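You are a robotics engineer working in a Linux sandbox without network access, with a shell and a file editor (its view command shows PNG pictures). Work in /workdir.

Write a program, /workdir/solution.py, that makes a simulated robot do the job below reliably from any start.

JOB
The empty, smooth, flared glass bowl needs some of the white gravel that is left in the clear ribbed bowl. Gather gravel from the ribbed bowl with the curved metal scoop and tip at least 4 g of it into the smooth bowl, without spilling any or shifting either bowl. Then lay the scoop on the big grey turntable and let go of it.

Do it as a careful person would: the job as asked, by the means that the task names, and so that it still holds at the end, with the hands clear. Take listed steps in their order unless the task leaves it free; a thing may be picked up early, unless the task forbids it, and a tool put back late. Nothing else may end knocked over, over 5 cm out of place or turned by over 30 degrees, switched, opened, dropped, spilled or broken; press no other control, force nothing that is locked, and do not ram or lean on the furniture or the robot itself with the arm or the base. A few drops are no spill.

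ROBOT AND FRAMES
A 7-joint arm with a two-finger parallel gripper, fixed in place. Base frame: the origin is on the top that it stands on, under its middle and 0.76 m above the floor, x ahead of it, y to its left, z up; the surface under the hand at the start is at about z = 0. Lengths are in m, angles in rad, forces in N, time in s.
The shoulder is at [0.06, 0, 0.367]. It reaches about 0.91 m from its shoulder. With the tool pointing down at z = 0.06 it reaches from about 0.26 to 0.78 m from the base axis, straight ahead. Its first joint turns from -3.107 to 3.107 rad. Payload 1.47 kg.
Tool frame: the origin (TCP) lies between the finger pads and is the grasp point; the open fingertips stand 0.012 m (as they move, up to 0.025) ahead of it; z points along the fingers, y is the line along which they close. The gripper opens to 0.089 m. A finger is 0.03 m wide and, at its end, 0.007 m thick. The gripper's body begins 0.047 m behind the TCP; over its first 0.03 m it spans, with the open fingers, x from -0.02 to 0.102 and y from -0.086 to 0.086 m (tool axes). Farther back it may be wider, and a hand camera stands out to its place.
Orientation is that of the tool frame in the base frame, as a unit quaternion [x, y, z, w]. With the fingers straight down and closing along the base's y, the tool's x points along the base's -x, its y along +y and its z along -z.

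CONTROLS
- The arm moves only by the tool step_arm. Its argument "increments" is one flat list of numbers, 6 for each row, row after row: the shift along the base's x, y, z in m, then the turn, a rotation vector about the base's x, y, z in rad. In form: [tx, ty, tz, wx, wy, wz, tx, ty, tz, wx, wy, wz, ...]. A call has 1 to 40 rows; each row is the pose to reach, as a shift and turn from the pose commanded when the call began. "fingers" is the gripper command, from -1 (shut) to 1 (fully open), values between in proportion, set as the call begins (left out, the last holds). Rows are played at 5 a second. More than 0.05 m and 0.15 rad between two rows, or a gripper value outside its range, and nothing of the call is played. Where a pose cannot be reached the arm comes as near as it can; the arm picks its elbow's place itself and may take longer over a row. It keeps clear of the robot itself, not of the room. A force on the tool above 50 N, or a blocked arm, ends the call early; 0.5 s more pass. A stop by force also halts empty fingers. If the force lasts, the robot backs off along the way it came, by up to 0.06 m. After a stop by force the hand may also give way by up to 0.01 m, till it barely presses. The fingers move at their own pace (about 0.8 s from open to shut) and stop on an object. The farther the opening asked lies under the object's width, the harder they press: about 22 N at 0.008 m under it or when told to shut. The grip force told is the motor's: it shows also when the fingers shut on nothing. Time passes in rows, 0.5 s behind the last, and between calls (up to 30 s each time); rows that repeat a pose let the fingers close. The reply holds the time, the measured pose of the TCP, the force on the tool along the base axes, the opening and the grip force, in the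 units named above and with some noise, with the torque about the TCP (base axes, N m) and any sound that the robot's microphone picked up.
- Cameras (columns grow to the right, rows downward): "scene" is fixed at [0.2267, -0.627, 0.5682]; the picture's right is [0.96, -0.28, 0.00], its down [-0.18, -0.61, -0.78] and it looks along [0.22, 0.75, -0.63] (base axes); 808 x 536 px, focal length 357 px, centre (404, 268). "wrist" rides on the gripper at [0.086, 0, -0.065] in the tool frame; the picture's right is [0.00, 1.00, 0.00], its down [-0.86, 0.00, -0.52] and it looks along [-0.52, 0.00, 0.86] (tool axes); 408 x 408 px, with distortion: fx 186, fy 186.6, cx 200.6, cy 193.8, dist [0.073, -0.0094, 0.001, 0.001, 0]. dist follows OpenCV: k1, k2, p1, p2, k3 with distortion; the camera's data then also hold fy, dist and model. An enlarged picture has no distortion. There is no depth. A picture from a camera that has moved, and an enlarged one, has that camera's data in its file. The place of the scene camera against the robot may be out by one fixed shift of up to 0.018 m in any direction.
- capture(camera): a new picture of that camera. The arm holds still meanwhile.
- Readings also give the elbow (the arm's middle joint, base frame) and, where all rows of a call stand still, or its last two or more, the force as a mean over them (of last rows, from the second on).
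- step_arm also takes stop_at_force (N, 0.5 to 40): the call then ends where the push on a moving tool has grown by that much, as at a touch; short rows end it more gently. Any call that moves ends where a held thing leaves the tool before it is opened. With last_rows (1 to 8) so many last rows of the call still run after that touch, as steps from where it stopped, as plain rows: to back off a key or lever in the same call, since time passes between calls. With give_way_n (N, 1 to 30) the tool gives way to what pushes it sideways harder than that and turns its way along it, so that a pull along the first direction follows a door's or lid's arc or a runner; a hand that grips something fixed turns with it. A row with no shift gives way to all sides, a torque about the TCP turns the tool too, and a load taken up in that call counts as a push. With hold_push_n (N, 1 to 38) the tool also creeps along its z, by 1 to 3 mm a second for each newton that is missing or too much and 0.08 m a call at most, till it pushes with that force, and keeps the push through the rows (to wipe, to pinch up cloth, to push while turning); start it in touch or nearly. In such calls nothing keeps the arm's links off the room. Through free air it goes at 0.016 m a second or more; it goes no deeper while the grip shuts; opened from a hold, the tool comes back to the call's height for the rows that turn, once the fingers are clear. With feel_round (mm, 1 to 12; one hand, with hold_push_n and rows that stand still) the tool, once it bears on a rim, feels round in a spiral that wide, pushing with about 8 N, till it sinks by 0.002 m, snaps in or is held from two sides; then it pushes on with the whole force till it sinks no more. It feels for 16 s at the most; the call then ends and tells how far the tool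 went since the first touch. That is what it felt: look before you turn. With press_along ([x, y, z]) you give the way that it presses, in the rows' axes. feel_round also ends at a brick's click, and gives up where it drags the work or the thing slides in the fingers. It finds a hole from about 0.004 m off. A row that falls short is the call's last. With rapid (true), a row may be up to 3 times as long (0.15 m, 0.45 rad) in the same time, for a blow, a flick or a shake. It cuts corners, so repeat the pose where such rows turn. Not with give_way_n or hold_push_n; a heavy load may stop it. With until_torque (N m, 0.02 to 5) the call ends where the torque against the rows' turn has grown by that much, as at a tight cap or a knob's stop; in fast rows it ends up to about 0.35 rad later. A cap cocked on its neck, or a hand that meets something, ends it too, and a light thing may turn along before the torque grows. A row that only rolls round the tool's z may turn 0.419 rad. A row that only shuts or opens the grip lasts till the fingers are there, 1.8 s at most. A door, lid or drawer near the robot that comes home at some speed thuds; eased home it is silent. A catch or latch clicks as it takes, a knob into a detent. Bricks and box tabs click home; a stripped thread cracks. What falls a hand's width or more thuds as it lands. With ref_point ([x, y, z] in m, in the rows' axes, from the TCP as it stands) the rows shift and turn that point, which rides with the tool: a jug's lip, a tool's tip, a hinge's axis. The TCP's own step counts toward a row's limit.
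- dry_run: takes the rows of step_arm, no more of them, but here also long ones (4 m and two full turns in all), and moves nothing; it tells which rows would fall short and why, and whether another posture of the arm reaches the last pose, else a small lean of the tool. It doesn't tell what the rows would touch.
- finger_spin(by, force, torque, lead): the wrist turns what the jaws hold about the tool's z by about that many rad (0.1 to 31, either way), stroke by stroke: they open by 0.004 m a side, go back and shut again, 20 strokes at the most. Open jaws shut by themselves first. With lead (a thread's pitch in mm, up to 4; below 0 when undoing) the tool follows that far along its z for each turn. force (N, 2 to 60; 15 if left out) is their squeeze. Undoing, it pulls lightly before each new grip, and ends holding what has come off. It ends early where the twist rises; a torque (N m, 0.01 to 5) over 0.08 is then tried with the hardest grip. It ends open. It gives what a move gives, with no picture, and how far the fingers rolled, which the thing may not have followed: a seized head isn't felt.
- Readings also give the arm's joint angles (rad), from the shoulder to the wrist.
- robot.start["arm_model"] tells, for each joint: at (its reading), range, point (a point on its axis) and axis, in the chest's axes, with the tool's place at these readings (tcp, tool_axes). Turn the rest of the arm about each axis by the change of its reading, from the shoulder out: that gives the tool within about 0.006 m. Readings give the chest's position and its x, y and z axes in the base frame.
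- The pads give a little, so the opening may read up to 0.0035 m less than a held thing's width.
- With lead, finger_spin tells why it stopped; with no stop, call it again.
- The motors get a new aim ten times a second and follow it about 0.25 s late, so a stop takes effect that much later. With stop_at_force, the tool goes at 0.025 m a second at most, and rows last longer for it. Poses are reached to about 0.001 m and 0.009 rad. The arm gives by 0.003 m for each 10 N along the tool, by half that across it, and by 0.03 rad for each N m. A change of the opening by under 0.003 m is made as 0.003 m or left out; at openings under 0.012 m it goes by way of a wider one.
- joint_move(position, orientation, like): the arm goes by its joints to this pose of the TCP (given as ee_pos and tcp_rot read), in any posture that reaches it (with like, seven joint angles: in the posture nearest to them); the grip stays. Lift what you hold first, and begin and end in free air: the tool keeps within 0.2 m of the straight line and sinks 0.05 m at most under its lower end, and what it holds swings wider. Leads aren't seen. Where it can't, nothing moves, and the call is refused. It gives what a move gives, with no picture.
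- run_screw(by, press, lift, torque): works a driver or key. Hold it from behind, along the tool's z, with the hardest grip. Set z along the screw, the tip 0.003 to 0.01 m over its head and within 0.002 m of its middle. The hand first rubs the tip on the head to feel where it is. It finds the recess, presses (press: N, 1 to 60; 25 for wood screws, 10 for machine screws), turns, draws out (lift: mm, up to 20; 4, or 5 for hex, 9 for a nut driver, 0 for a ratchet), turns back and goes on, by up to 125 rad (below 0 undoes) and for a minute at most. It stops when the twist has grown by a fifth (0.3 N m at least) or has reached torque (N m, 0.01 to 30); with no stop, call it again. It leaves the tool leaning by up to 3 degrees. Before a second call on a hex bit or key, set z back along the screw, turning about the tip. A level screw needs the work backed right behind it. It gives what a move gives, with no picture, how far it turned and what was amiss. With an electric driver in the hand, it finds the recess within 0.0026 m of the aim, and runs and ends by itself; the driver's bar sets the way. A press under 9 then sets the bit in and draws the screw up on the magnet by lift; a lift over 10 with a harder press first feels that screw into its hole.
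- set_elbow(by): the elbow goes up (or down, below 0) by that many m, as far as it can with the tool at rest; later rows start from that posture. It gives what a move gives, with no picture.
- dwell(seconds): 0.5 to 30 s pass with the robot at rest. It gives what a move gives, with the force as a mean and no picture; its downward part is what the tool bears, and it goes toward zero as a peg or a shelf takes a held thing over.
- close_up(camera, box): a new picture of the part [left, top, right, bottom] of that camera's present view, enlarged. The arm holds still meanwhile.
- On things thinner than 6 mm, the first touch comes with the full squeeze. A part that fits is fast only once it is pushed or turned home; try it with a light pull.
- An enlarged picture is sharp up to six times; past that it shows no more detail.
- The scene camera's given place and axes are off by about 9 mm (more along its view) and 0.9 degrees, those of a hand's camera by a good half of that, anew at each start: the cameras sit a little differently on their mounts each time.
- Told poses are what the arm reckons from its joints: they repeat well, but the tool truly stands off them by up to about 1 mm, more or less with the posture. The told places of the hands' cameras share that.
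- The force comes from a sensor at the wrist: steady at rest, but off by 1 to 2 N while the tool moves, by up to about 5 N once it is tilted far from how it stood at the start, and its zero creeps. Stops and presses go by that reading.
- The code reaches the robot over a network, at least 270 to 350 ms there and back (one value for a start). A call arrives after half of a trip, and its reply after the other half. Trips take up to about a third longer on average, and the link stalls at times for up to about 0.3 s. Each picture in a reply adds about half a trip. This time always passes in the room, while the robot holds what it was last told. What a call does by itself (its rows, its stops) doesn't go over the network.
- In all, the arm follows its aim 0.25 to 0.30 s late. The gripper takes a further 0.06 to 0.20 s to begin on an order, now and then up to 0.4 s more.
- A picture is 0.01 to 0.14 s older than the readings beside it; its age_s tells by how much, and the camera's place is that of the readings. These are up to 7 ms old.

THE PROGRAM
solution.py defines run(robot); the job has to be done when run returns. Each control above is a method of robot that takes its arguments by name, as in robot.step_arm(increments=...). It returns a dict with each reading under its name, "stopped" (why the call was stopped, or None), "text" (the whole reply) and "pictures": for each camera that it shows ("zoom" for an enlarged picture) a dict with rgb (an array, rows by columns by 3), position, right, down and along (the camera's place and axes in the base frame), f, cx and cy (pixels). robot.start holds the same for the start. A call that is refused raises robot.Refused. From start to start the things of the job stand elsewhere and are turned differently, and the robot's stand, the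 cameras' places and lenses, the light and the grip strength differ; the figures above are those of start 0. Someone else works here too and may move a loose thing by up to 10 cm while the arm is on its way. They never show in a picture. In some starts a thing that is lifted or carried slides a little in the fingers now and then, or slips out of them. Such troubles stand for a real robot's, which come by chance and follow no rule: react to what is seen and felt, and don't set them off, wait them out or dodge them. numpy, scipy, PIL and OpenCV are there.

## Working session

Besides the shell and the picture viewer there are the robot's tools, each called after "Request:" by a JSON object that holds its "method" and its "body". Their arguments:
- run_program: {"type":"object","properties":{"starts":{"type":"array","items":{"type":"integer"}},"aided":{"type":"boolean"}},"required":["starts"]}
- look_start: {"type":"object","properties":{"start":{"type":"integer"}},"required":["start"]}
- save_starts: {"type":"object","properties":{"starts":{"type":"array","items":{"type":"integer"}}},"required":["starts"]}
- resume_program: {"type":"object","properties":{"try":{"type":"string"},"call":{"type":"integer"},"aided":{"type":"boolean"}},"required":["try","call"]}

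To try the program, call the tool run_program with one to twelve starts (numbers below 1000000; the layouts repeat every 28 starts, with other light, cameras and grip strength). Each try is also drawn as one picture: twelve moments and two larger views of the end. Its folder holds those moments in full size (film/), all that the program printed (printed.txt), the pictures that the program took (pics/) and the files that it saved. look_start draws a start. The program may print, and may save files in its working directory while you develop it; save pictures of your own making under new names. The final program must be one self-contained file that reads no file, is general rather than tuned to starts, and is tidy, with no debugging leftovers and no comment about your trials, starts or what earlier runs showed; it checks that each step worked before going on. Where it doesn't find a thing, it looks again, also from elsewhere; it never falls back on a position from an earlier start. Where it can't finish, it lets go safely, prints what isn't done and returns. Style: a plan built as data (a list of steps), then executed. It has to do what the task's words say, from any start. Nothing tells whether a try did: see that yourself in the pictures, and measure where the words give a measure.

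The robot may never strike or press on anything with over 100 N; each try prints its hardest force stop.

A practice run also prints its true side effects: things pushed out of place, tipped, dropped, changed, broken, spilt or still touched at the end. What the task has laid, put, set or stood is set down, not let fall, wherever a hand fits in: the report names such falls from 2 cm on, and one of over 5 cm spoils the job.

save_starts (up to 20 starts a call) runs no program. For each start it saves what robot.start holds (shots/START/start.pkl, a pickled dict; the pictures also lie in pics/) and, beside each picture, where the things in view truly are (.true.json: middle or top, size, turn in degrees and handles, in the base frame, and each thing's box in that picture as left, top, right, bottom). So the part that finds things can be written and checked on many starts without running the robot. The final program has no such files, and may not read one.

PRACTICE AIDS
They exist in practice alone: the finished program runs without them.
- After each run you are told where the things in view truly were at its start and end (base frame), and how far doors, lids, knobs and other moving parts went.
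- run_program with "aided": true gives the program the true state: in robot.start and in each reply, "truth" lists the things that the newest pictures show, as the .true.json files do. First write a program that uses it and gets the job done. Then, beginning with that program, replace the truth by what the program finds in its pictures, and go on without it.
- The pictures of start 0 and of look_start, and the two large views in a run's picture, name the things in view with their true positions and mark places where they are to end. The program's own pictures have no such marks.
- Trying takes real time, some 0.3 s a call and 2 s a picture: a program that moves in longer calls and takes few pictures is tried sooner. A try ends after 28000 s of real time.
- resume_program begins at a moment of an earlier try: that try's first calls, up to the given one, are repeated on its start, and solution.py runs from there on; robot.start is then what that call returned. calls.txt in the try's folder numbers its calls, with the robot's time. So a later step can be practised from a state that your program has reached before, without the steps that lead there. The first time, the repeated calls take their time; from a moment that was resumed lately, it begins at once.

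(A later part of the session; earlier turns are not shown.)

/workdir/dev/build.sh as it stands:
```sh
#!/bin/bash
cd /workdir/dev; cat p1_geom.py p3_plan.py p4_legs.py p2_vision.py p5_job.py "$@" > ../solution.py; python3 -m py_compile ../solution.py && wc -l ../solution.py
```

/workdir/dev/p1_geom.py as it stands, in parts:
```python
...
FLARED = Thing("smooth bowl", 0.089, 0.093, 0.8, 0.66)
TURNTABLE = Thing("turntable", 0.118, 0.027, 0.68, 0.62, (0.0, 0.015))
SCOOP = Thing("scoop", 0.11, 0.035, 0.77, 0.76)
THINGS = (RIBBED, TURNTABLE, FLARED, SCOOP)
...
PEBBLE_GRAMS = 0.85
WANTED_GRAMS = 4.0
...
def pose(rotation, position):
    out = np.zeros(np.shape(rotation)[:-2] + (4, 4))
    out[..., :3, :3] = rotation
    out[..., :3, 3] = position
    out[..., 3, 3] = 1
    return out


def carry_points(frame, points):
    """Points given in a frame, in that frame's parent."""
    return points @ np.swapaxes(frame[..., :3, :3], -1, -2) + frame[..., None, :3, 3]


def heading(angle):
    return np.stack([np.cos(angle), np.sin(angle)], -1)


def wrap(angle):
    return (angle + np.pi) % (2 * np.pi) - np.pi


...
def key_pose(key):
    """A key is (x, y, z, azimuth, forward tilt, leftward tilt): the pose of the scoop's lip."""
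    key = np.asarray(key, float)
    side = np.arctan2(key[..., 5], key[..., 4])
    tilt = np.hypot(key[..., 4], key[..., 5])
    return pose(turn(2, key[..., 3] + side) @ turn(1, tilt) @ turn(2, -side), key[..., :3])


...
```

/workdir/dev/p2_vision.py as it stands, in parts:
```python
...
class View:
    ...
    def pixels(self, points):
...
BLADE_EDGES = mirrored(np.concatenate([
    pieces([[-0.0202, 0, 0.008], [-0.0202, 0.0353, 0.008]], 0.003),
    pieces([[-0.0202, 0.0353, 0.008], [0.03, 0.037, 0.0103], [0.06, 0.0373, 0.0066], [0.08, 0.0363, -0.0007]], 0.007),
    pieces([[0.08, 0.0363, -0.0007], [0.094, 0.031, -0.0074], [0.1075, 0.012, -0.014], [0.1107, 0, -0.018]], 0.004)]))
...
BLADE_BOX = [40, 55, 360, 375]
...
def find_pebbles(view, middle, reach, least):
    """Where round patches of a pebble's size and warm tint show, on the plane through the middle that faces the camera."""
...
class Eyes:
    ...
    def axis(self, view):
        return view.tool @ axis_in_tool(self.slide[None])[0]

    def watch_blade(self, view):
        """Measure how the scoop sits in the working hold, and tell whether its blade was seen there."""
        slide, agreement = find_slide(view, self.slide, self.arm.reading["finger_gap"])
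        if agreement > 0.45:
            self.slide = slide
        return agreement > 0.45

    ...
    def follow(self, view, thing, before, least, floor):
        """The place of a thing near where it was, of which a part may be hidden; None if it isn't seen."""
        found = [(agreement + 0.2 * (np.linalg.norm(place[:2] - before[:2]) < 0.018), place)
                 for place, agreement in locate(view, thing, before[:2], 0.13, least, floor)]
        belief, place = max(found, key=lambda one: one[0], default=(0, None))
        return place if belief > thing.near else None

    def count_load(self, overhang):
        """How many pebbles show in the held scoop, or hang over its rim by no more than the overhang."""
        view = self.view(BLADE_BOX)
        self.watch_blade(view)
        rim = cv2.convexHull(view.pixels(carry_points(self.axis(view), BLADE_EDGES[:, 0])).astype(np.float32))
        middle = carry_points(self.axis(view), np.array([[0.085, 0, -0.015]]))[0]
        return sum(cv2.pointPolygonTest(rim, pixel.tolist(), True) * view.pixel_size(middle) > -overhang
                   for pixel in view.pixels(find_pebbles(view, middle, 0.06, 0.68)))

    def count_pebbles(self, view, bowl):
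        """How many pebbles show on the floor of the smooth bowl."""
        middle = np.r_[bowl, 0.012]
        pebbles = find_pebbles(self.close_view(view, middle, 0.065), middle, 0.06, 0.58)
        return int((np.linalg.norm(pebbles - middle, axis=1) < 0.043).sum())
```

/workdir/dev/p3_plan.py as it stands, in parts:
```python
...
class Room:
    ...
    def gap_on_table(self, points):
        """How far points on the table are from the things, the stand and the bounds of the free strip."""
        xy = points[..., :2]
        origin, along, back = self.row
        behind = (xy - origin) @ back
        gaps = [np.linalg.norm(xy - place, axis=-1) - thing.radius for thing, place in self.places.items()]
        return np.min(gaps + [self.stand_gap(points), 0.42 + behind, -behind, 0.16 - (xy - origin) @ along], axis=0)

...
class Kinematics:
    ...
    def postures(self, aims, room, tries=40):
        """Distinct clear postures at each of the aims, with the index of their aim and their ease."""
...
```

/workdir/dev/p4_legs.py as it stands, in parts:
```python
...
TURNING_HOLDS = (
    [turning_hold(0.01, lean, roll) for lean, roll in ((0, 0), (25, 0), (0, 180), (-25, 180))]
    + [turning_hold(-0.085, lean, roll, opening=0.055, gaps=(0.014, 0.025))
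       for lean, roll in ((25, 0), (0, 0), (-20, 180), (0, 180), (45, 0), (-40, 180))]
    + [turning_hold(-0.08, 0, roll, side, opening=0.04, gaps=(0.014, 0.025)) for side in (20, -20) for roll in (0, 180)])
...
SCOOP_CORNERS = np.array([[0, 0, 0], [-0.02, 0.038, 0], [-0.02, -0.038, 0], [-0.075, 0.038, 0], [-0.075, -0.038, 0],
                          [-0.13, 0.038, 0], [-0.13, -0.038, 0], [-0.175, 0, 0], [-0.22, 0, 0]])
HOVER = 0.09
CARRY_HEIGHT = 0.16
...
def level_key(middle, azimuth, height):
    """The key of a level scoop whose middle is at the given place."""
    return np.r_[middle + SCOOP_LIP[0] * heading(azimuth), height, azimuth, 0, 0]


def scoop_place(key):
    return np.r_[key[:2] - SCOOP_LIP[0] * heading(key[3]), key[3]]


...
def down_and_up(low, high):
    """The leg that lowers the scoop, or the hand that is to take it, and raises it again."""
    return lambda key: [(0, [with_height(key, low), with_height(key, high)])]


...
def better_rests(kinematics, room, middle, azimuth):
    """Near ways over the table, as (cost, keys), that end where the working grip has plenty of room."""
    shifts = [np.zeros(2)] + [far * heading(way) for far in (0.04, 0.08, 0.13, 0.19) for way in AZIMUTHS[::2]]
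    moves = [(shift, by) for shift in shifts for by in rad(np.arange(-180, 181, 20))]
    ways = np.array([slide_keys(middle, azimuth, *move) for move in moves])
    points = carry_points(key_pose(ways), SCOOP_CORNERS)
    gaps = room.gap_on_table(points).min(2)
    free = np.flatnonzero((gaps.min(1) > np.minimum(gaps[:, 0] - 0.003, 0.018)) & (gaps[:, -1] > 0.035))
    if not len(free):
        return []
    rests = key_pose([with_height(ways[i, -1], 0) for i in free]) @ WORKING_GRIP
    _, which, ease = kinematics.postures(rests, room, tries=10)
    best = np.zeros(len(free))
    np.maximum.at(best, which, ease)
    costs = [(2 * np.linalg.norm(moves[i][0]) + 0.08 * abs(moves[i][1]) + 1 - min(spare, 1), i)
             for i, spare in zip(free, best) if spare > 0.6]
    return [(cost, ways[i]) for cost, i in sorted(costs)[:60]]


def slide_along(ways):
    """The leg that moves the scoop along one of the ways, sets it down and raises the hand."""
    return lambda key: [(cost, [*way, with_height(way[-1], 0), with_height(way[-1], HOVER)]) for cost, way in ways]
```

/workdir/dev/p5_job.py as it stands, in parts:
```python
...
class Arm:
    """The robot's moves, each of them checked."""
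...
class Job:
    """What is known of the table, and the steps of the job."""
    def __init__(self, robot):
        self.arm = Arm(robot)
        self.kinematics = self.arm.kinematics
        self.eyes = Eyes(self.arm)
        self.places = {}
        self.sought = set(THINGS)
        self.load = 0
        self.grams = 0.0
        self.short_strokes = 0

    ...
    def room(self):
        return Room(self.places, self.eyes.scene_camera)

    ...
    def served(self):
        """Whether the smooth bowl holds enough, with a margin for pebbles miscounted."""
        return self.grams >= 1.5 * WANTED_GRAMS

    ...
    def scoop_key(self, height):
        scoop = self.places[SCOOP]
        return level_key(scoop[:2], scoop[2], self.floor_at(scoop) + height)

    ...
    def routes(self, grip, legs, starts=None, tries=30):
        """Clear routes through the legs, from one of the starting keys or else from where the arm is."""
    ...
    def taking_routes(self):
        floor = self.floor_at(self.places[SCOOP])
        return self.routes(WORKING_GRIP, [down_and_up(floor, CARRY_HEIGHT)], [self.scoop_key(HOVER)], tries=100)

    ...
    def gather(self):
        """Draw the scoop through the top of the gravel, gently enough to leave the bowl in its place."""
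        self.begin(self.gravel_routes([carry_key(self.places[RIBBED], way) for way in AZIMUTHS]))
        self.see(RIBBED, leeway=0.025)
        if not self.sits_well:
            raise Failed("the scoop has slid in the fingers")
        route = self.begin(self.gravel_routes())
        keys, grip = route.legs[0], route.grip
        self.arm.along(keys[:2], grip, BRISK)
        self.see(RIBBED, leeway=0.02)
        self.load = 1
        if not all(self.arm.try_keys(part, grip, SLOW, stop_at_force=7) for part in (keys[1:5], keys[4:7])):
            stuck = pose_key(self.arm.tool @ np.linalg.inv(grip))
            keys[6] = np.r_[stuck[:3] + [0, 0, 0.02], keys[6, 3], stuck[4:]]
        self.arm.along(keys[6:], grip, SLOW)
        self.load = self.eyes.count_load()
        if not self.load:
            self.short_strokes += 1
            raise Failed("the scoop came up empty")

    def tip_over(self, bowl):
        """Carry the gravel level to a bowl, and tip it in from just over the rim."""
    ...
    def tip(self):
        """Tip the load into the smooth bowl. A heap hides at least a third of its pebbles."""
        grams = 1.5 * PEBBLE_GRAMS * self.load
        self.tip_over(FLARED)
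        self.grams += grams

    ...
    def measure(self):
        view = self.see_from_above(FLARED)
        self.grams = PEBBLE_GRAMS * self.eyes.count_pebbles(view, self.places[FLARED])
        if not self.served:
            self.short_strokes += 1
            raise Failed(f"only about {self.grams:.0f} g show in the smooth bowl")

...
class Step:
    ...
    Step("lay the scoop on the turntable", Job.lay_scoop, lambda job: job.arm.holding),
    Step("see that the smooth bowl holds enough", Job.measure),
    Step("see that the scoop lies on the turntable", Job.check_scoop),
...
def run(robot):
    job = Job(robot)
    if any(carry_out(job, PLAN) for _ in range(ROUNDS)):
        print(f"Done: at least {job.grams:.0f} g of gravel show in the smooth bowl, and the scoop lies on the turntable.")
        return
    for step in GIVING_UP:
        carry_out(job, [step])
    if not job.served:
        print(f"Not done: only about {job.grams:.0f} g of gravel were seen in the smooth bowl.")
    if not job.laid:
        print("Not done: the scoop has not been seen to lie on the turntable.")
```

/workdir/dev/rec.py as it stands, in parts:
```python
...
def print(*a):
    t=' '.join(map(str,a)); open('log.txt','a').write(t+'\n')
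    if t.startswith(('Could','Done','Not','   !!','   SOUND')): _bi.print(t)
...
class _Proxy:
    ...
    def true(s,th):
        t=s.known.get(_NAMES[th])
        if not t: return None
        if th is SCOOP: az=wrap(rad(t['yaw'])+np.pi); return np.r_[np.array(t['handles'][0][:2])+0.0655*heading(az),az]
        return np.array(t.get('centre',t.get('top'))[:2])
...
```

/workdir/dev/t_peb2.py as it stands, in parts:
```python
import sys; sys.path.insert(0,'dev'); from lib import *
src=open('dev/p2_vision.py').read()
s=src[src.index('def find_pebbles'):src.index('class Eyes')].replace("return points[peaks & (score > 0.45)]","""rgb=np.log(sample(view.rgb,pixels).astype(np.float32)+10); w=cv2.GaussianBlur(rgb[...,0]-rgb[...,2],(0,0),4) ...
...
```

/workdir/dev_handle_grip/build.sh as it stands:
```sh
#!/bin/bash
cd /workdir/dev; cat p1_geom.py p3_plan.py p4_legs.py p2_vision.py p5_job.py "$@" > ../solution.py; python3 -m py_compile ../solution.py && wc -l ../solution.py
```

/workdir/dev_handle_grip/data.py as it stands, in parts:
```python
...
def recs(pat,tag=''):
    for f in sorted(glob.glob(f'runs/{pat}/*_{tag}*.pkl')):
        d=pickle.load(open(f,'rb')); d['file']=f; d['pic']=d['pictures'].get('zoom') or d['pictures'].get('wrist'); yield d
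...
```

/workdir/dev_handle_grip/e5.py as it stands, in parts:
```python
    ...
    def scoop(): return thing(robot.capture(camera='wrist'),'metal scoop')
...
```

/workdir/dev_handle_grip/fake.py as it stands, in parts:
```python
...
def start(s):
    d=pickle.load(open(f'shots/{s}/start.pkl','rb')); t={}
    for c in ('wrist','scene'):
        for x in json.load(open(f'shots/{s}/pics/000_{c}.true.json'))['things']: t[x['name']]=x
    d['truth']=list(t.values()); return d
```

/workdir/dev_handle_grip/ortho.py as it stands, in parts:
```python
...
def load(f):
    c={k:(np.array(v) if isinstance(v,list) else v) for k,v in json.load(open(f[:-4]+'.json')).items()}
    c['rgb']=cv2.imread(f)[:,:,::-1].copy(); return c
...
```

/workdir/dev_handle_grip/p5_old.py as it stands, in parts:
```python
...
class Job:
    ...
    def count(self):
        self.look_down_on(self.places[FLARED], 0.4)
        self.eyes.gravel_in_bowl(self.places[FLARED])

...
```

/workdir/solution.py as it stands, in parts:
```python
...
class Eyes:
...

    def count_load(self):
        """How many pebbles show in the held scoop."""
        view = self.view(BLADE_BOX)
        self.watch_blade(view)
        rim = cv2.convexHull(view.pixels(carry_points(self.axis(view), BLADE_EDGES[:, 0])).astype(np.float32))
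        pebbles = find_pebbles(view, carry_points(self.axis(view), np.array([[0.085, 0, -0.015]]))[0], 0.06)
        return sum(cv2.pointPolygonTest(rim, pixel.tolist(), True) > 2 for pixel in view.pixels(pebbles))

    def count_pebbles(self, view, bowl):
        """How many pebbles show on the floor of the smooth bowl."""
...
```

View /tmp/s2.png

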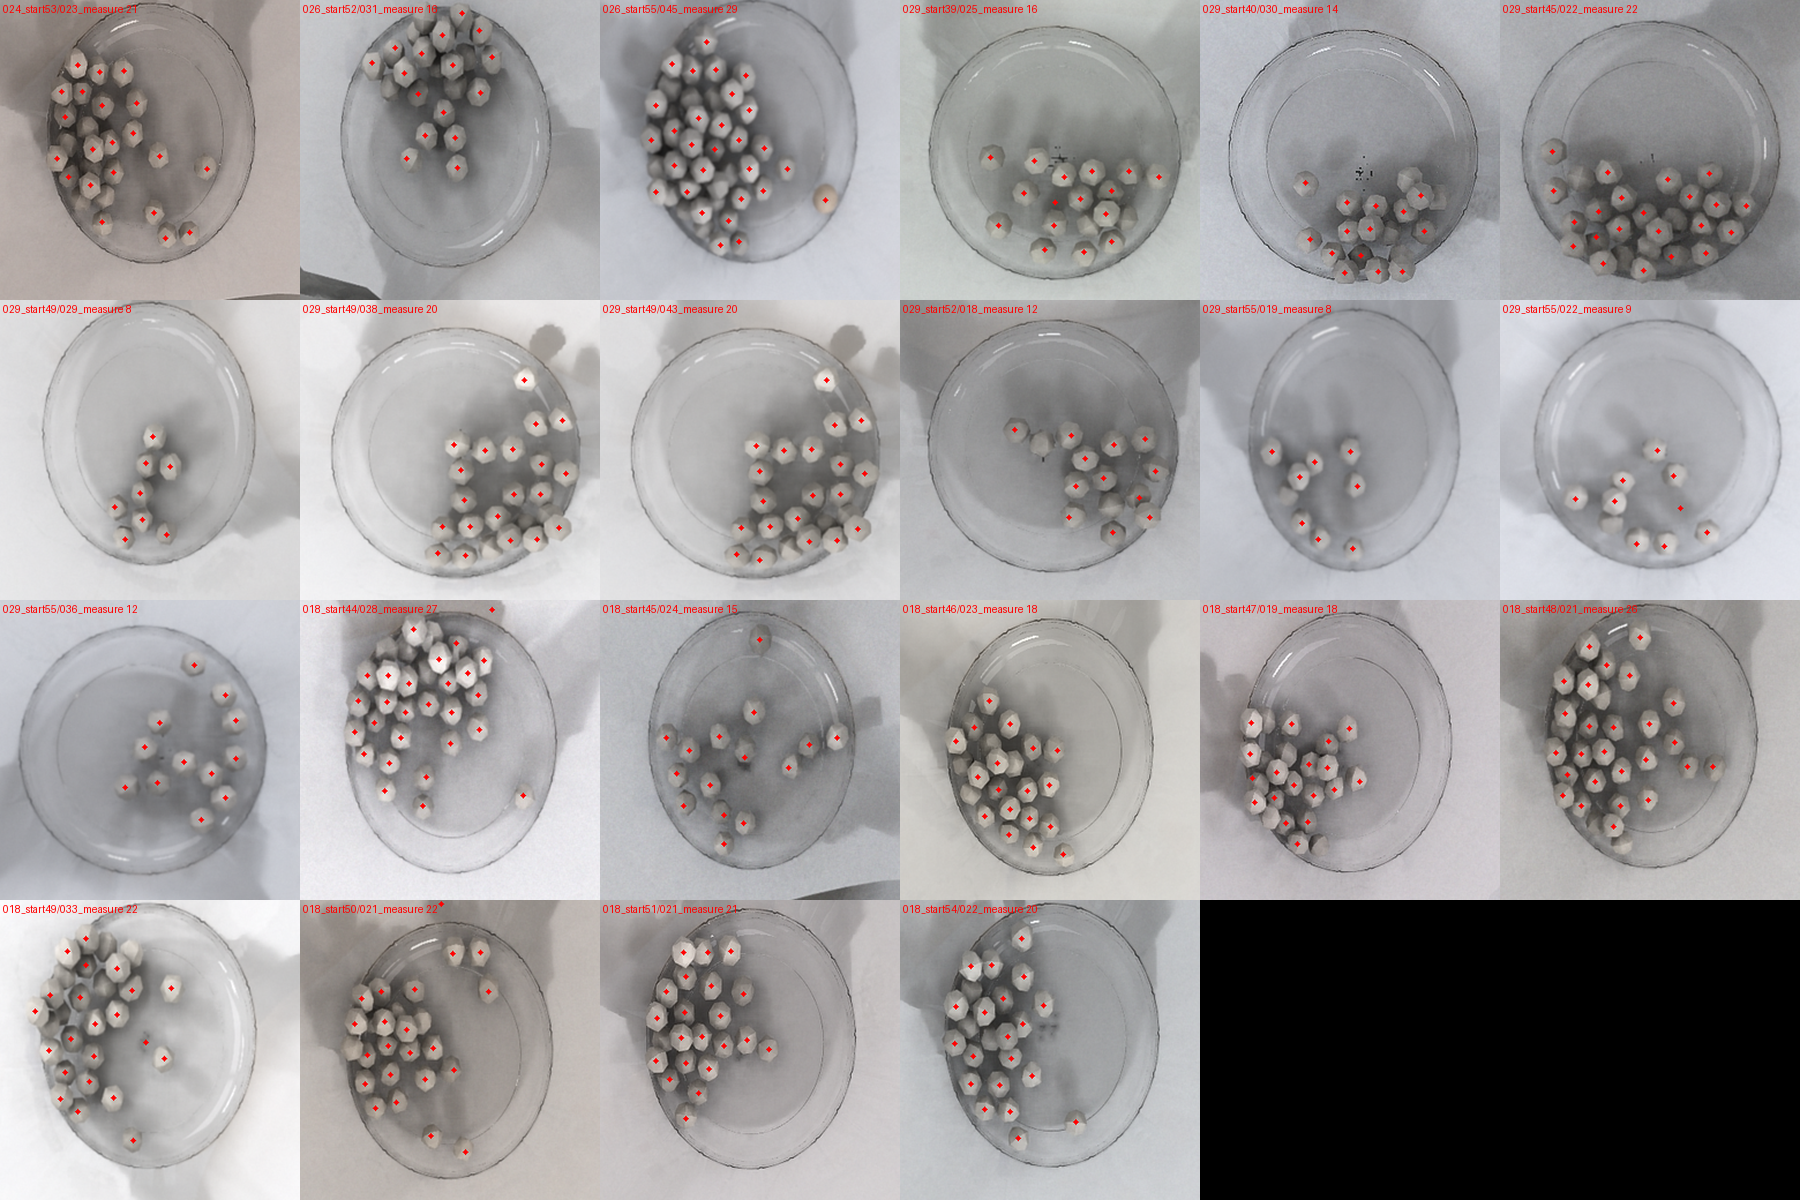

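View /tmp/s3.png

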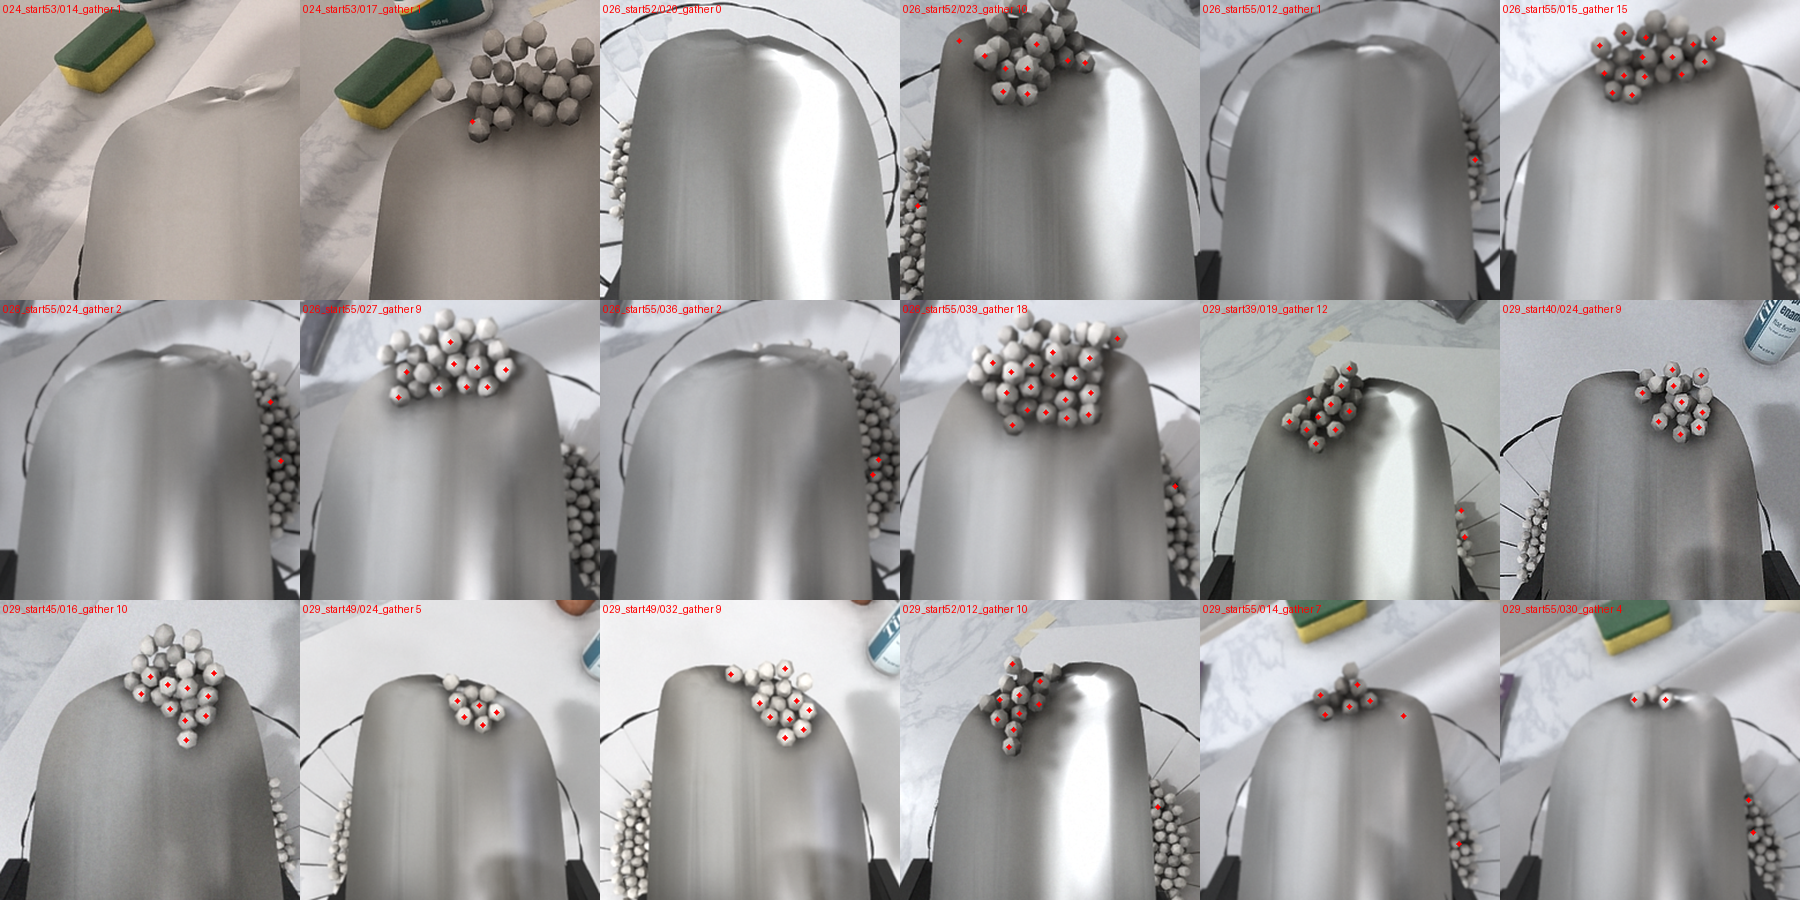

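```bash
cd /workdir; python3 - <<'EOF'
def sub(p,*pairs):
    s=open(p).read()
    for a,b in pairs:
        assert s.count(a)==1,(p,a,s.count(a)); s=s.replace(a,b)
    open(p,'w').write(s)
s=open('dev/p2_vision.py').read()
a=s.index('    def count_load'); b=s.index('    def count_pebbles')
open('dev/p2_vision.py','w').write(s[:a]+'''    def count_load(self):
        """How many pebbles show within the rim of the held scoop."""
        view = self.view(BLADE_BOX)
        self.watch_blade(view)
        rim = cv2.convexHull(view.pixels(carry_points(self.axis(view), BLADE_EDGES[:, 0])).astype(np.float32))
        pebbles = find_pebbles(view, carry_points(self.axis(view), np.array([[0.085, 0, -0.015]]))[0], 0.06, 0.68)
        return sum(cv2.pointPolygonTest(rim, pixel.tolist(), False) > 0 for pixel in view.pixels(pebbles))

'''+s[b:])
sub('dev/p1_geom.py',('0.77, 0.76)','0.77, 0.69)'))
sub('dev/p5_job.py',
("        self.grams = 0.0\n","        self.grams_seen = 0.0\n        self.grams_added = 0.0\n"),
("return self.grams >= 1.5 * WANTED_GRAMS","return self.grams_seen + self.grams_added >= 1.25 * WANTED_GRAMS"),
("(keys[1:5], keys[4:7])","(keys[1:4], keys[3:5], keys[4:7])"),
('''A heap hides at least a third of its pebbles."""
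        grams = 1.5 * PEBBLE_GRAMS * self.load
        self.tip_over(FLARED)
        self.grams += grams''','''A heap has a good quarter more pebbles than show."""
        grams = 1.25 * PEBBLE_GRAMS * self.load
        self.tip_over(FLARED)
        self.grams_added += grams'''),
("        self.grams = PEBBLE_GRAMS * self.eyes.count_pebbles(view, self.places[FLARED])\n","        self.grams_seen = PEBBLE_GRAMS * self.eyes.count_pebbles(view, self.places[FLARED])\n        self.grams_added = 0.0\n"),
("only about {self.grams:.0f} g show","only about {self.grams_seen:.0f} g show"),
('Step("see that the smooth bowl holds enough", Job.measure),','Step("see that the smooth bowl holds enough", Job.measure, lambda job: job.grams_added),'),
("at least {job.grams:.0f} g of gravel show","about {job.grams_seen:.0f} g of gravel show"),
("only about {job.grams:.0f} g of gravel were","only about {job.grams_seen:.0f} g of gravel were"),
)
EOF
dev/lg.sh 029_start40; cat runs/029_start40/printed.txt
```

```text
== 029_start40
findthings t=0.0
presentscoop t=19.7|#10 scoop r0.13 [1/0 a0.83 v1.00]|#11 scoop r0.13 [1/0 a0.82 v1.00]|close [0] 0.0737
takescoop t=46.4|Could not take the scoop: there is no clear way.
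findthings t=50.5
presentscoop t=53.6|#14 scoop r0.13 [1/0 a0.83 v0.74]|Could not turn the scoop to the hand: the scoop has moved.
findthings t=72.9
presentscoop t=77.5|#17 scoop r0.13 [0/0 a0.82 v1.00]|#18 scoop r0.13 [0/0 a0.78 v1.00]|close [0] 0.0732
takescoop t=105.6|route ease 0.36 [[330.0, 0.0, 0.0]]|#19 scoop r0.13 [2/0 a0.87 v0.91]|#20 scoop r0.13 [1/0 a0.88 v0.84]|close [] 0.0727|#21 slide [ 0.1  1.2 -0.6  0.4 10.9] a0.89 gap 0.0727
gather t=123.8|route ease 1.08 [[-45.0, 42.0, -50.0], [-65.0, -4.0, 0.0], [-59.0, 23.0, 39.0]]|#22 slide [ 0.   1.4 -0.6  0.3 14.7] a0.88 gap 0.072|#22 ribbed r0.13 [1 a0.90 v0.67 gnan]|route ease 1.00 [[-45.0, 42.0, -50.0], [-45.0, -4.0, 0.0], [-39.0, 23.0, 39.0]]|#23 slide [ 0.1  1.9 -0.2  0.3 14.3] a0.81 gap 0.072|#23 ribbed r0.13 [0 a0.98 v0.28 g0.235]|!! ribbed bowl moved 5 mm at t=145.5|#24 slide [-0.3  1.5 -1.5  0.6 13.8] a0.80 gap 0.072|count_load -> 7
tip t=149.8|route ease 1.00 [[-84.0, -4.0, 0.0], [-90.0, 37.0, -26.0]]|#25 slide [-0.3  1.6 -2.   0.5 12.6] a0.80 gap 0.072|#25 smooth r0.13 [1 a0.70 v0.44]|route ease 1.00 [[-90.0, 37.0, -26.0]]|#26 slide [ 0.   1.6 -1.2  0.3 13.9] a0.86 gap 0.072|#26 smooth r0.13 [2 a0.91 v0.42]|#27 slide [-0.4  1.7 -1.2  0.7 13.4] a0.78 gap 0.072|count_load -> 0
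layscoop t=171.6|route ease 1.00 [[-90.0, 0.0, 0.0]]|#28 slide [-0.1  1.8 -0.8 -0.  14. ] a0.90 gap 0.072|#28 turnta r0.13 [0 a0.66 v0.40 gnan]|stop: row 6: the force on the tool changed by [-1.5, 0.0, -0.7] z 0.0512 scoopz 0.048 t 181.1
measure t=184.8|#29 smooth r0.13 [1 a0.94 v1.00]|count_pebbles -> 10
checkscoop t=188.2|#31 scoop r0.13 [1/0 a0.75 v1.00]|Done: at least 8 g of gravel show in the smooth bowl, and the scoop lies on the turntable.
end t= 192.9|
Could not take the scoop: there is no clear way.
Could not turn the scoop to the hand: the scoop has moved.
   !! ribbed bowl moved 5 mm at t=145.5
Done: at least 8 g of gravel show in the smooth bowl, and the scoop lies on the turntable.
```

```bash
cd /workdir; python3 - <<'EOF'
import sys; sys.path.insert(0,'dev'); from lib import *
for d in recs('029_start40'):
    if d['tag']=='start': continue
    t=tr(d,SCOOP)
    print(d['file'][17:],d.get('time_s'),None if t is None else (t[:2].round(3),np.degrees(wrap(t[2])).round()),{k:v.round(3).tolist() for k,v in d['places'].items() if k=='scoop'})
    if d['tag']=='gather': print(d['places']); break
EOF
sed -n 1,200p runs/029_start40/calls.txt | cut -c1-110 | sed -n 14,60p
```

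```text
002_findthings.pkl None (array([0.369, 0.042]), np.float64(-19.0)) {}
003_findthings.pkl None (array([0.369, 0.042]), np.float64(-19.0)) {}
004_findthings.pkl None (array([0.369, 0.042]), np.float64(-19.0)) {}
005_findthings.pkl None (array([0.369, 0.042]), np.float64(-19.0)) {}
006_findthings.pkl None (array([0.369, 0.042]), np.float64(-19.0)) {}
007_findthings.pkl None (array([0.369, 0.042]), np.float64(-19.0)) {'scoop': [0.364, 0.04, 5.961]}
008_findthings.pkl None (array([0.369, 0.042]), np.float64(-19.0)) {'scoop': [0.364, 0.04, 5.961]}
009_findthings.pkl None (array([0.369, 0.042]), np.float64(-19.0)) {'scoop': [0.364, 0.04, 5.961]}
010_presentscoop.pkl None (array([0.369, 0.042]), np.float64(-19.0)) {'scoop': [0.364, 0.04, 5.961]}
011_presentscoop.pkl None (array([0.369, 0.042]), np.float64(-19.0)) {'scoop': [0.37, 0.041, 5.936]}
012_findthings.pkl None (array([0.362, 0.042]), np.float64(-38.0)) {'scoop': [0.364, 0.04, 5.612]}
013_findthings.pkl None (array([0.362, 0.042]), np.float64(-38.0)) {'scoop': [0.364, 0.04, 5.612]}
014_presentscoop.pkl None (array([ 0.373, -0.04 ]), np.float64(-30.0)) {'scoop': [0.36, 0.04, 5.619]}
015_findthings.pkl None (array([ 0.373, -0.039]), np.float64(-30.0)) {'scoop': [0.371, -0.04, 5.758]}
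016_findthings.pkl None (array([ 0.373, -0.039]), np.float64(-30.0)) {'scoop': [0.371, -0.04, 5.758]}
017_presentscoop.pkl None (array([ 0.373, -0.039]), np.float64(-30.0)) {'scoop': [0.373, -0.039, 5.76]}
018_presentscoop.pkl None (array([ 0.373, -0.039]), np.float64(-30.0)) {'scoop': [0.372, -0.039, 5.753]}
019_takescoop.pkl None (array([ 0.415, -0.04 ]), np.float64(-30.0)) {'scoop': [0.413, -0.039, 5.76]}
020_takescoop.pkl None (array([ 0.415, -0.04 ]), np.float64(-30.0)) {'scoop': [0.417, -0.04, 5.771]}
021_takescoop.pkl None (array([ 0.415, -0.039]), np.float64(-29.0)) {'scoop': [0.415, -0.038, 5.767]}
022_gather.pkl None (array([ 0.713, -0.193]), np.float64(-44.0)) {'scoop': [0.415, -0.038, 5.767]}
{'smooth bowl': array([ 0.53453326, -0.26665728]), 'scoop': array([ 0.41452681, -0.03847431,  5.76652278]), 'ribbed bowl': array([ 0.79146048, -0.27031457]), 'turntable': array([ 0.30587527, -0.2741006 ])}
14 21.1 s close_up
15 22.1 s close_up
16 26.7 s joint_move
17 28.6 s joint_move
18 28.9 s capture
19 32.6 s step_arm
20 32.9 s capture
21 37.2 s step_arm
22 39.4 s step_arm
23 42.2 s step_arm
24 43.7 s step_arm
25 45.3 s step_arm
26 46.4 s step_arm
27 47.5 s step_arm
28 49.4 s step_arm
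29 50.5 s step_arm
30 51.6 s step_arm
31 53.6 s joint_move
32 54.0 s capture
33 58.1 s close_up
34 63.4 s joint_move
35 65.3 s joint_move
36 67.4 s joint_move
37 67.7 s capture
38 69.9 s step_arm
39 71.8 s step_arm
40 72.9 s step_arm
41 74.0 s step_arm
42 75.8 s joint_move
43 77.5 s joint_move
44 77.8 s capture
45 81.7 s close_up
46 86.3 s joint_move
47 88.2 s joint_move
48 88.5 s capture
49 92.1 s step_arm
50 92.5 s capture
51 96.7 s step_arm
52 98.7 s step_arm
53 101.6 s step_arm
54 103.1 s step_arm
55 104.5 s step_arm
56 105.6 s step_arm
57 107.3 s joint_move
58 109.1 s joint_move
59 109.4 s capture
60 113.0 s step_arm
```

View /workdir/runs/029_start40/film.png

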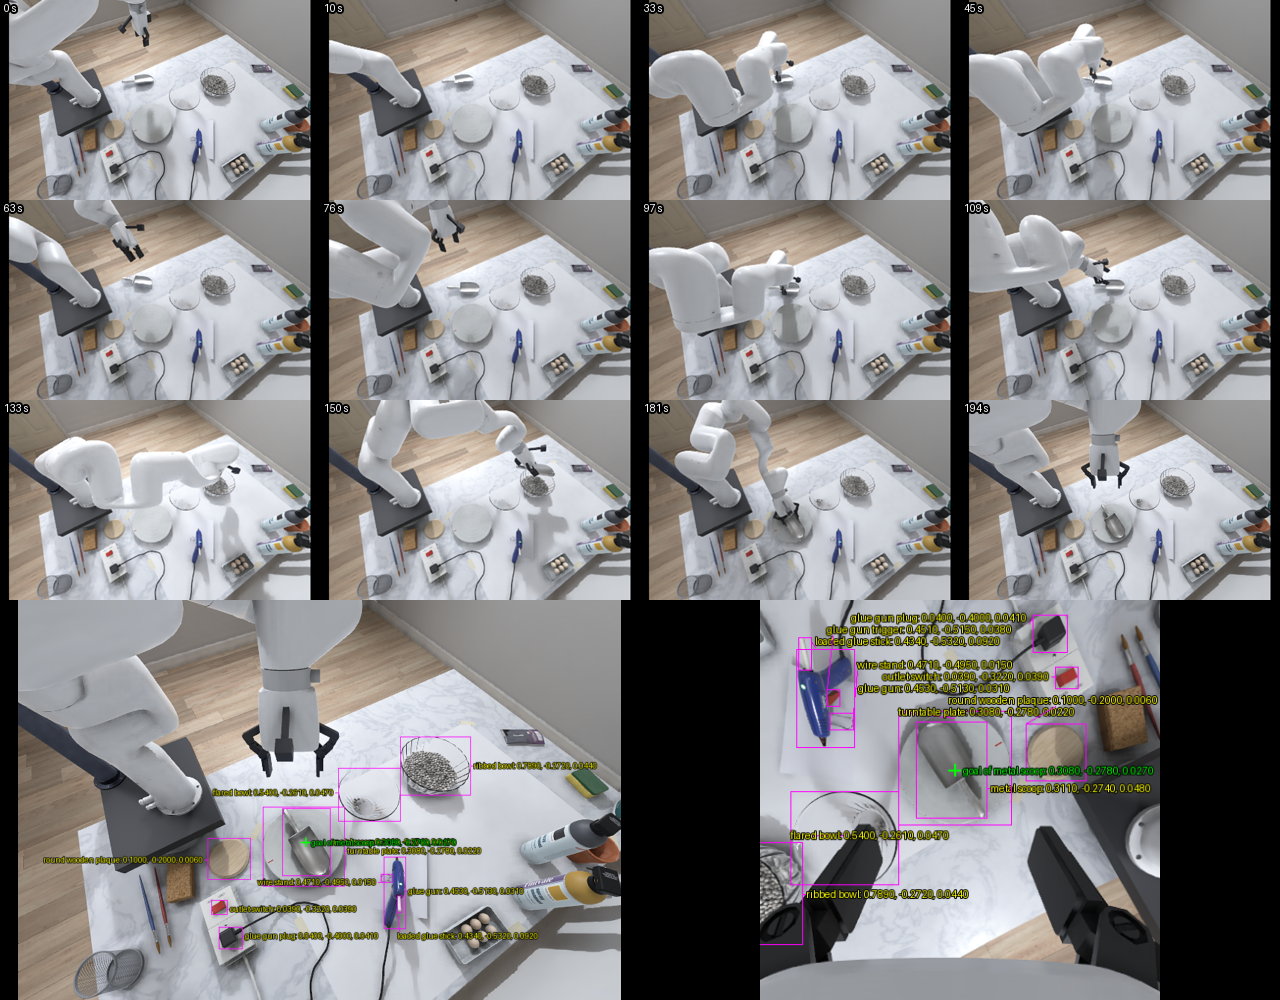

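```bash
cd /workdir; python3 - <<'EOF'
p='dev/p4_legs.py'; s=open(p).read()
a='''    _, which, ease = kinematics.postures(rests, room, tries=10)
    best = np.zeros(len(free))
    np.maximum.at(best, which, ease)
'''
b='''    joints, which, ease = kinematics.postures(rests, room, tries=10)
    lifts = [pose(np.eye(3), [0, 0, height]) @ rests[which] for height in np.linspace(0, CARRY_HEIGHT, 4)[1:]]
    best = np.zeros(len(free))
    np.maximum.at(best, which, np.minimum(ease, kinematics.follow(joints, lifts, room)[1]))
'''
assert a in s; open(p,'w').write(s.replace(a,b))
EOF
cat > dev/t_pres3.py <<'EOF'
import sys,time,json; sys.path.insert(0,'dev'); from lib import *
class R: pass
def job_for(n):
    st=pickle.load(open(f'shots/{n}/start.pkl','rb')); r=R(); r.start=st
    j=Job.__new__(Job); j.arm=Arm(r); j.kinematics=j.arm.kinematics; j.eyes=R(); j.eyes.scene_camera=np.array(st['pictures']['scene']['position']); j.eyes.slide=np.zeros(5)
    known={}
    for f in glob.glob(f'shots/{n}/pics/*.true.json'):
        T=json.load(open(f)); T=T if isinstance(T,list) else T.get('things',T)
        for t in T: known[t['name']]=t
    j.places={th:tr({'known':known},th) for th in THINGS}; j.short_strokes=0
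    return j
if __name__=='__main__':
  rng=np.random.default_rng(int(sys.argv[1]))
  for n in map(int,sys.argv[2:]):
    j=job_for(n)
    if any(v is None for v in j.places.values()): print(n,'missing'); continue
    if int(sys.argv[1]):
        for _ in range(50):
            s=j.places[SCOOP]+np.r_[rng.uniform(.04,.1)*heading(rng.uniform(0,7)),rng.normal()*.2]
            if j.room.gap_on_table(carry_points(key_pose(level_key(s[:2],s[2],0)),SCOOP_CORNERS)).min()>0: j.places[SCOOP]=s; break
    s=j.places[SCOOP]; t=time.time(); e0=max([r.ease for r in j.taking_routes()],default=0); out='%d scoop %s %d ease %.2f'%(n,s[:2].round(2),np.degrees(wrap(s[2])),e0)
    if e0<=.35:
        legs=[down_and_up(0,0.006),slide_along(better_rests(j.kinematics,j.room,s[:2],s[2]))]
        ways=[(route.worth-0.06*i,i,route) for i,hold in enumerate(TURNING_HOLDS) for route in j.routes(hold.grip,legs,[j.scoop_key(HOVER)])[:1]]
        if ways:
            _,i,route=max(ways); j.places[SCOOP]=s2=scoop_place(route.legs[1][-1]); out+=' hold %d e%.2f -> %s %d ease %.2f'%(i,route.ease,s2[:2].round(2),np.degrees(wrap(s2[2])),max([r.ease for r in j.taking_routes()],default=0))
        else: out+=' NO WAY'
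    print(out,'%.1fs'%(time.time()-t),flush=True)
EOF
ls shots | tr '\n' ' '; python3 dev/t_pres3.py 0 $(seq 0 27)
```

```text
0 1 11 12 13 14 15 16 17 18 19 2 20 21 22 23 24 25 26 27 3 4 5 6 7 9 0 scoop [ 0.8  -0.01] 18 ease 1.30 0.0s
1 scoop [ 0.49 -0.02] -172 ease 1.03 0.0s
2 scoop [ 0.6  -0.05] 34 ease 1.49 0.0s
3 scoop [0.62 0.01] 58 ease 1.49 0.0s
4 scoop [0.56 0.04] 103 ease 1.49 0.0s
5 scoop [0.63 0.03] -29 ease 1.49 0.0s
6 scoop [ 0.5  -0.46] 72 ease 0.00 hold 2 e1.49 -> [ 0.5  -0.46] 31 ease 1.21 2.3s
7 scoop [ 0.34 -0.36] -150 ease 1.49 0.0sTraceback (most recent call last):
  File "/workdir/dev/t_pres3.py", line 15, in <module>
    j=job_for(n)
  File "/workdir/dev/t_pres3.py", line 4, in job_for
    st=pickle.load(open(f'shots/{n}/start.pkl','rb')); r=R(); r.start=st
                   ~~~~^^^^^^^^^^^^^^^^^^^^^^^^^^^^^
FileNotFoundError: [Errno 2] No such file or directory: 'shots/8/start.pkl'
```

```bash
cd /workdir; L="0 1 2 3 4 5 6 7 9 11 12 13 14 15 16 17 18 19 20 21 22 23 24 25 26 27"; python3 dev/t_pres3.py 0 $L | grep -v 'ease 1\.[0-9]* [0-9.]*s$' ; for s in 1 2 3; do echo moved $s; python3 dev/t_pres3.py $s $L | grep -E 'hold|NO|miss'; done
```

```text
19 scoop [ 0.83 -0.04] -4 ease 0.79 0.0s
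25 scoop [0.47 0.03] 13 ease 0.58 0.0s
moved 1
6 scoop [ 0.54 -0.55] 69 ease 0.00 hold 3 e0.89 -> [ 0.5  -0.48] 29 ease 1.21 1.0s
9 scoop [ 0.64 -0.07] 154 ease 0.00 hold 2 e1.49 -> [0.57 0.04] 134 ease 1.18 2.4s
12 scoop [0.3  0.04] -17 ease 0.00 hold 2 e1.15 -> [ 0.37 -0.  ] -57 ease 1.18 1.5s
14 scoop [ 0.67 -0.02] -176 ease 0.00 hold 2 e1.45 -> [0.65 0.02] 103 ease 1.10 2.8s
18 scoop [0.4  0.06] 24 ease 0.00 hold 0 e1.17 -> [0.43 0.04] 64 ease 1.48 3.6s
21 scoop [0.25 0.24] 3 ease 0.00 hold 0 e1.45 -> [0.25 0.24] -36 ease 0.98 2.0s
25 scoop [0.44 0.08] 18 ease 0.15 hold 0 e1.44 -> [0.48 0.08] 38 ease 1.19 3.4s
moved 2
6 scoop [ 0.56 -0.47] 84 ease 0.00 hold 2 e1.33 -> [ 0.52 -0.49] 24 ease 1.19 1.8s
9 scoop [ 0.57 -0.06] 152 ease 0.07 hold 0 e1.46 -> [0.53 0.01] 152 ease 1.11 3.0s
11 scoop [ 0.26 -0.04] -30 ease 0.00 hold 3 e1.34 -> [ 0.3  -0.06] 49 ease 0.89 0.9s
12 scoop [0.41 0.05] -7 ease 0.33 hold 0 e1.26 -> [0.45 0.03] -27 ease 1.03 3.1s
14 scoop [0.68 0.04] -147 ease 0.00 hold 2 e1.49 -> [0.68 0.04] -87 ease 1.22 2.5s
21 scoop [0.36 0.18] 5 ease 0.26 hold 2 e1.04 -> [0.3  0.29] -14 ease 1.49 2.4s
26 scoop [ 0.79 -0.07] 95 ease 0.00 hold 13 e1.13 -> [ 0.79 -0.07] 35 ease 1.29 0.8s
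moved 3
1 scoop [0.55 0.03] -174 ease 0.35 hold 0 e1.05 -> [0.55 0.03] -134 ease 1.18 3.0s
9 scoop [0.7  0.01] 155 ease 0.00 hold 2 e1.49 -> [0.7  0.01] 55 ease 1.49 1.9s
11 scoop [ 0.34 -0.06] -34 ease 0.00 hold 0 e1.01 -> [0.38 0.01] -54 ease 1.45 2.3s
12 scoop [0.42 0.02] -15 ease 0.30 hold 0 e1.26 -> [ 0.45 -0.  ] -35 ease 1.10 2.8s
14 scoop [ 0.71 -0.01] -158 ease 0.00 hold 2 e1.49 -> [0.71 0.03] -78 ease 1.17 1.9s
19 scoop [0.87 0.05] 8 ease 0.33 hold 4 e1.26 -> [0.8  0.01] 8 ease 1.15 0.6s
21 scoop [0.36 0.19] 0 ease 0.14 hold 2 e1.38 -> [0.32 0.26] -19 ease 1.49 2.7s
```

```bash
cd /workdir; dev/build.sh rec.py
```

```text
1414 ../solution.py
```

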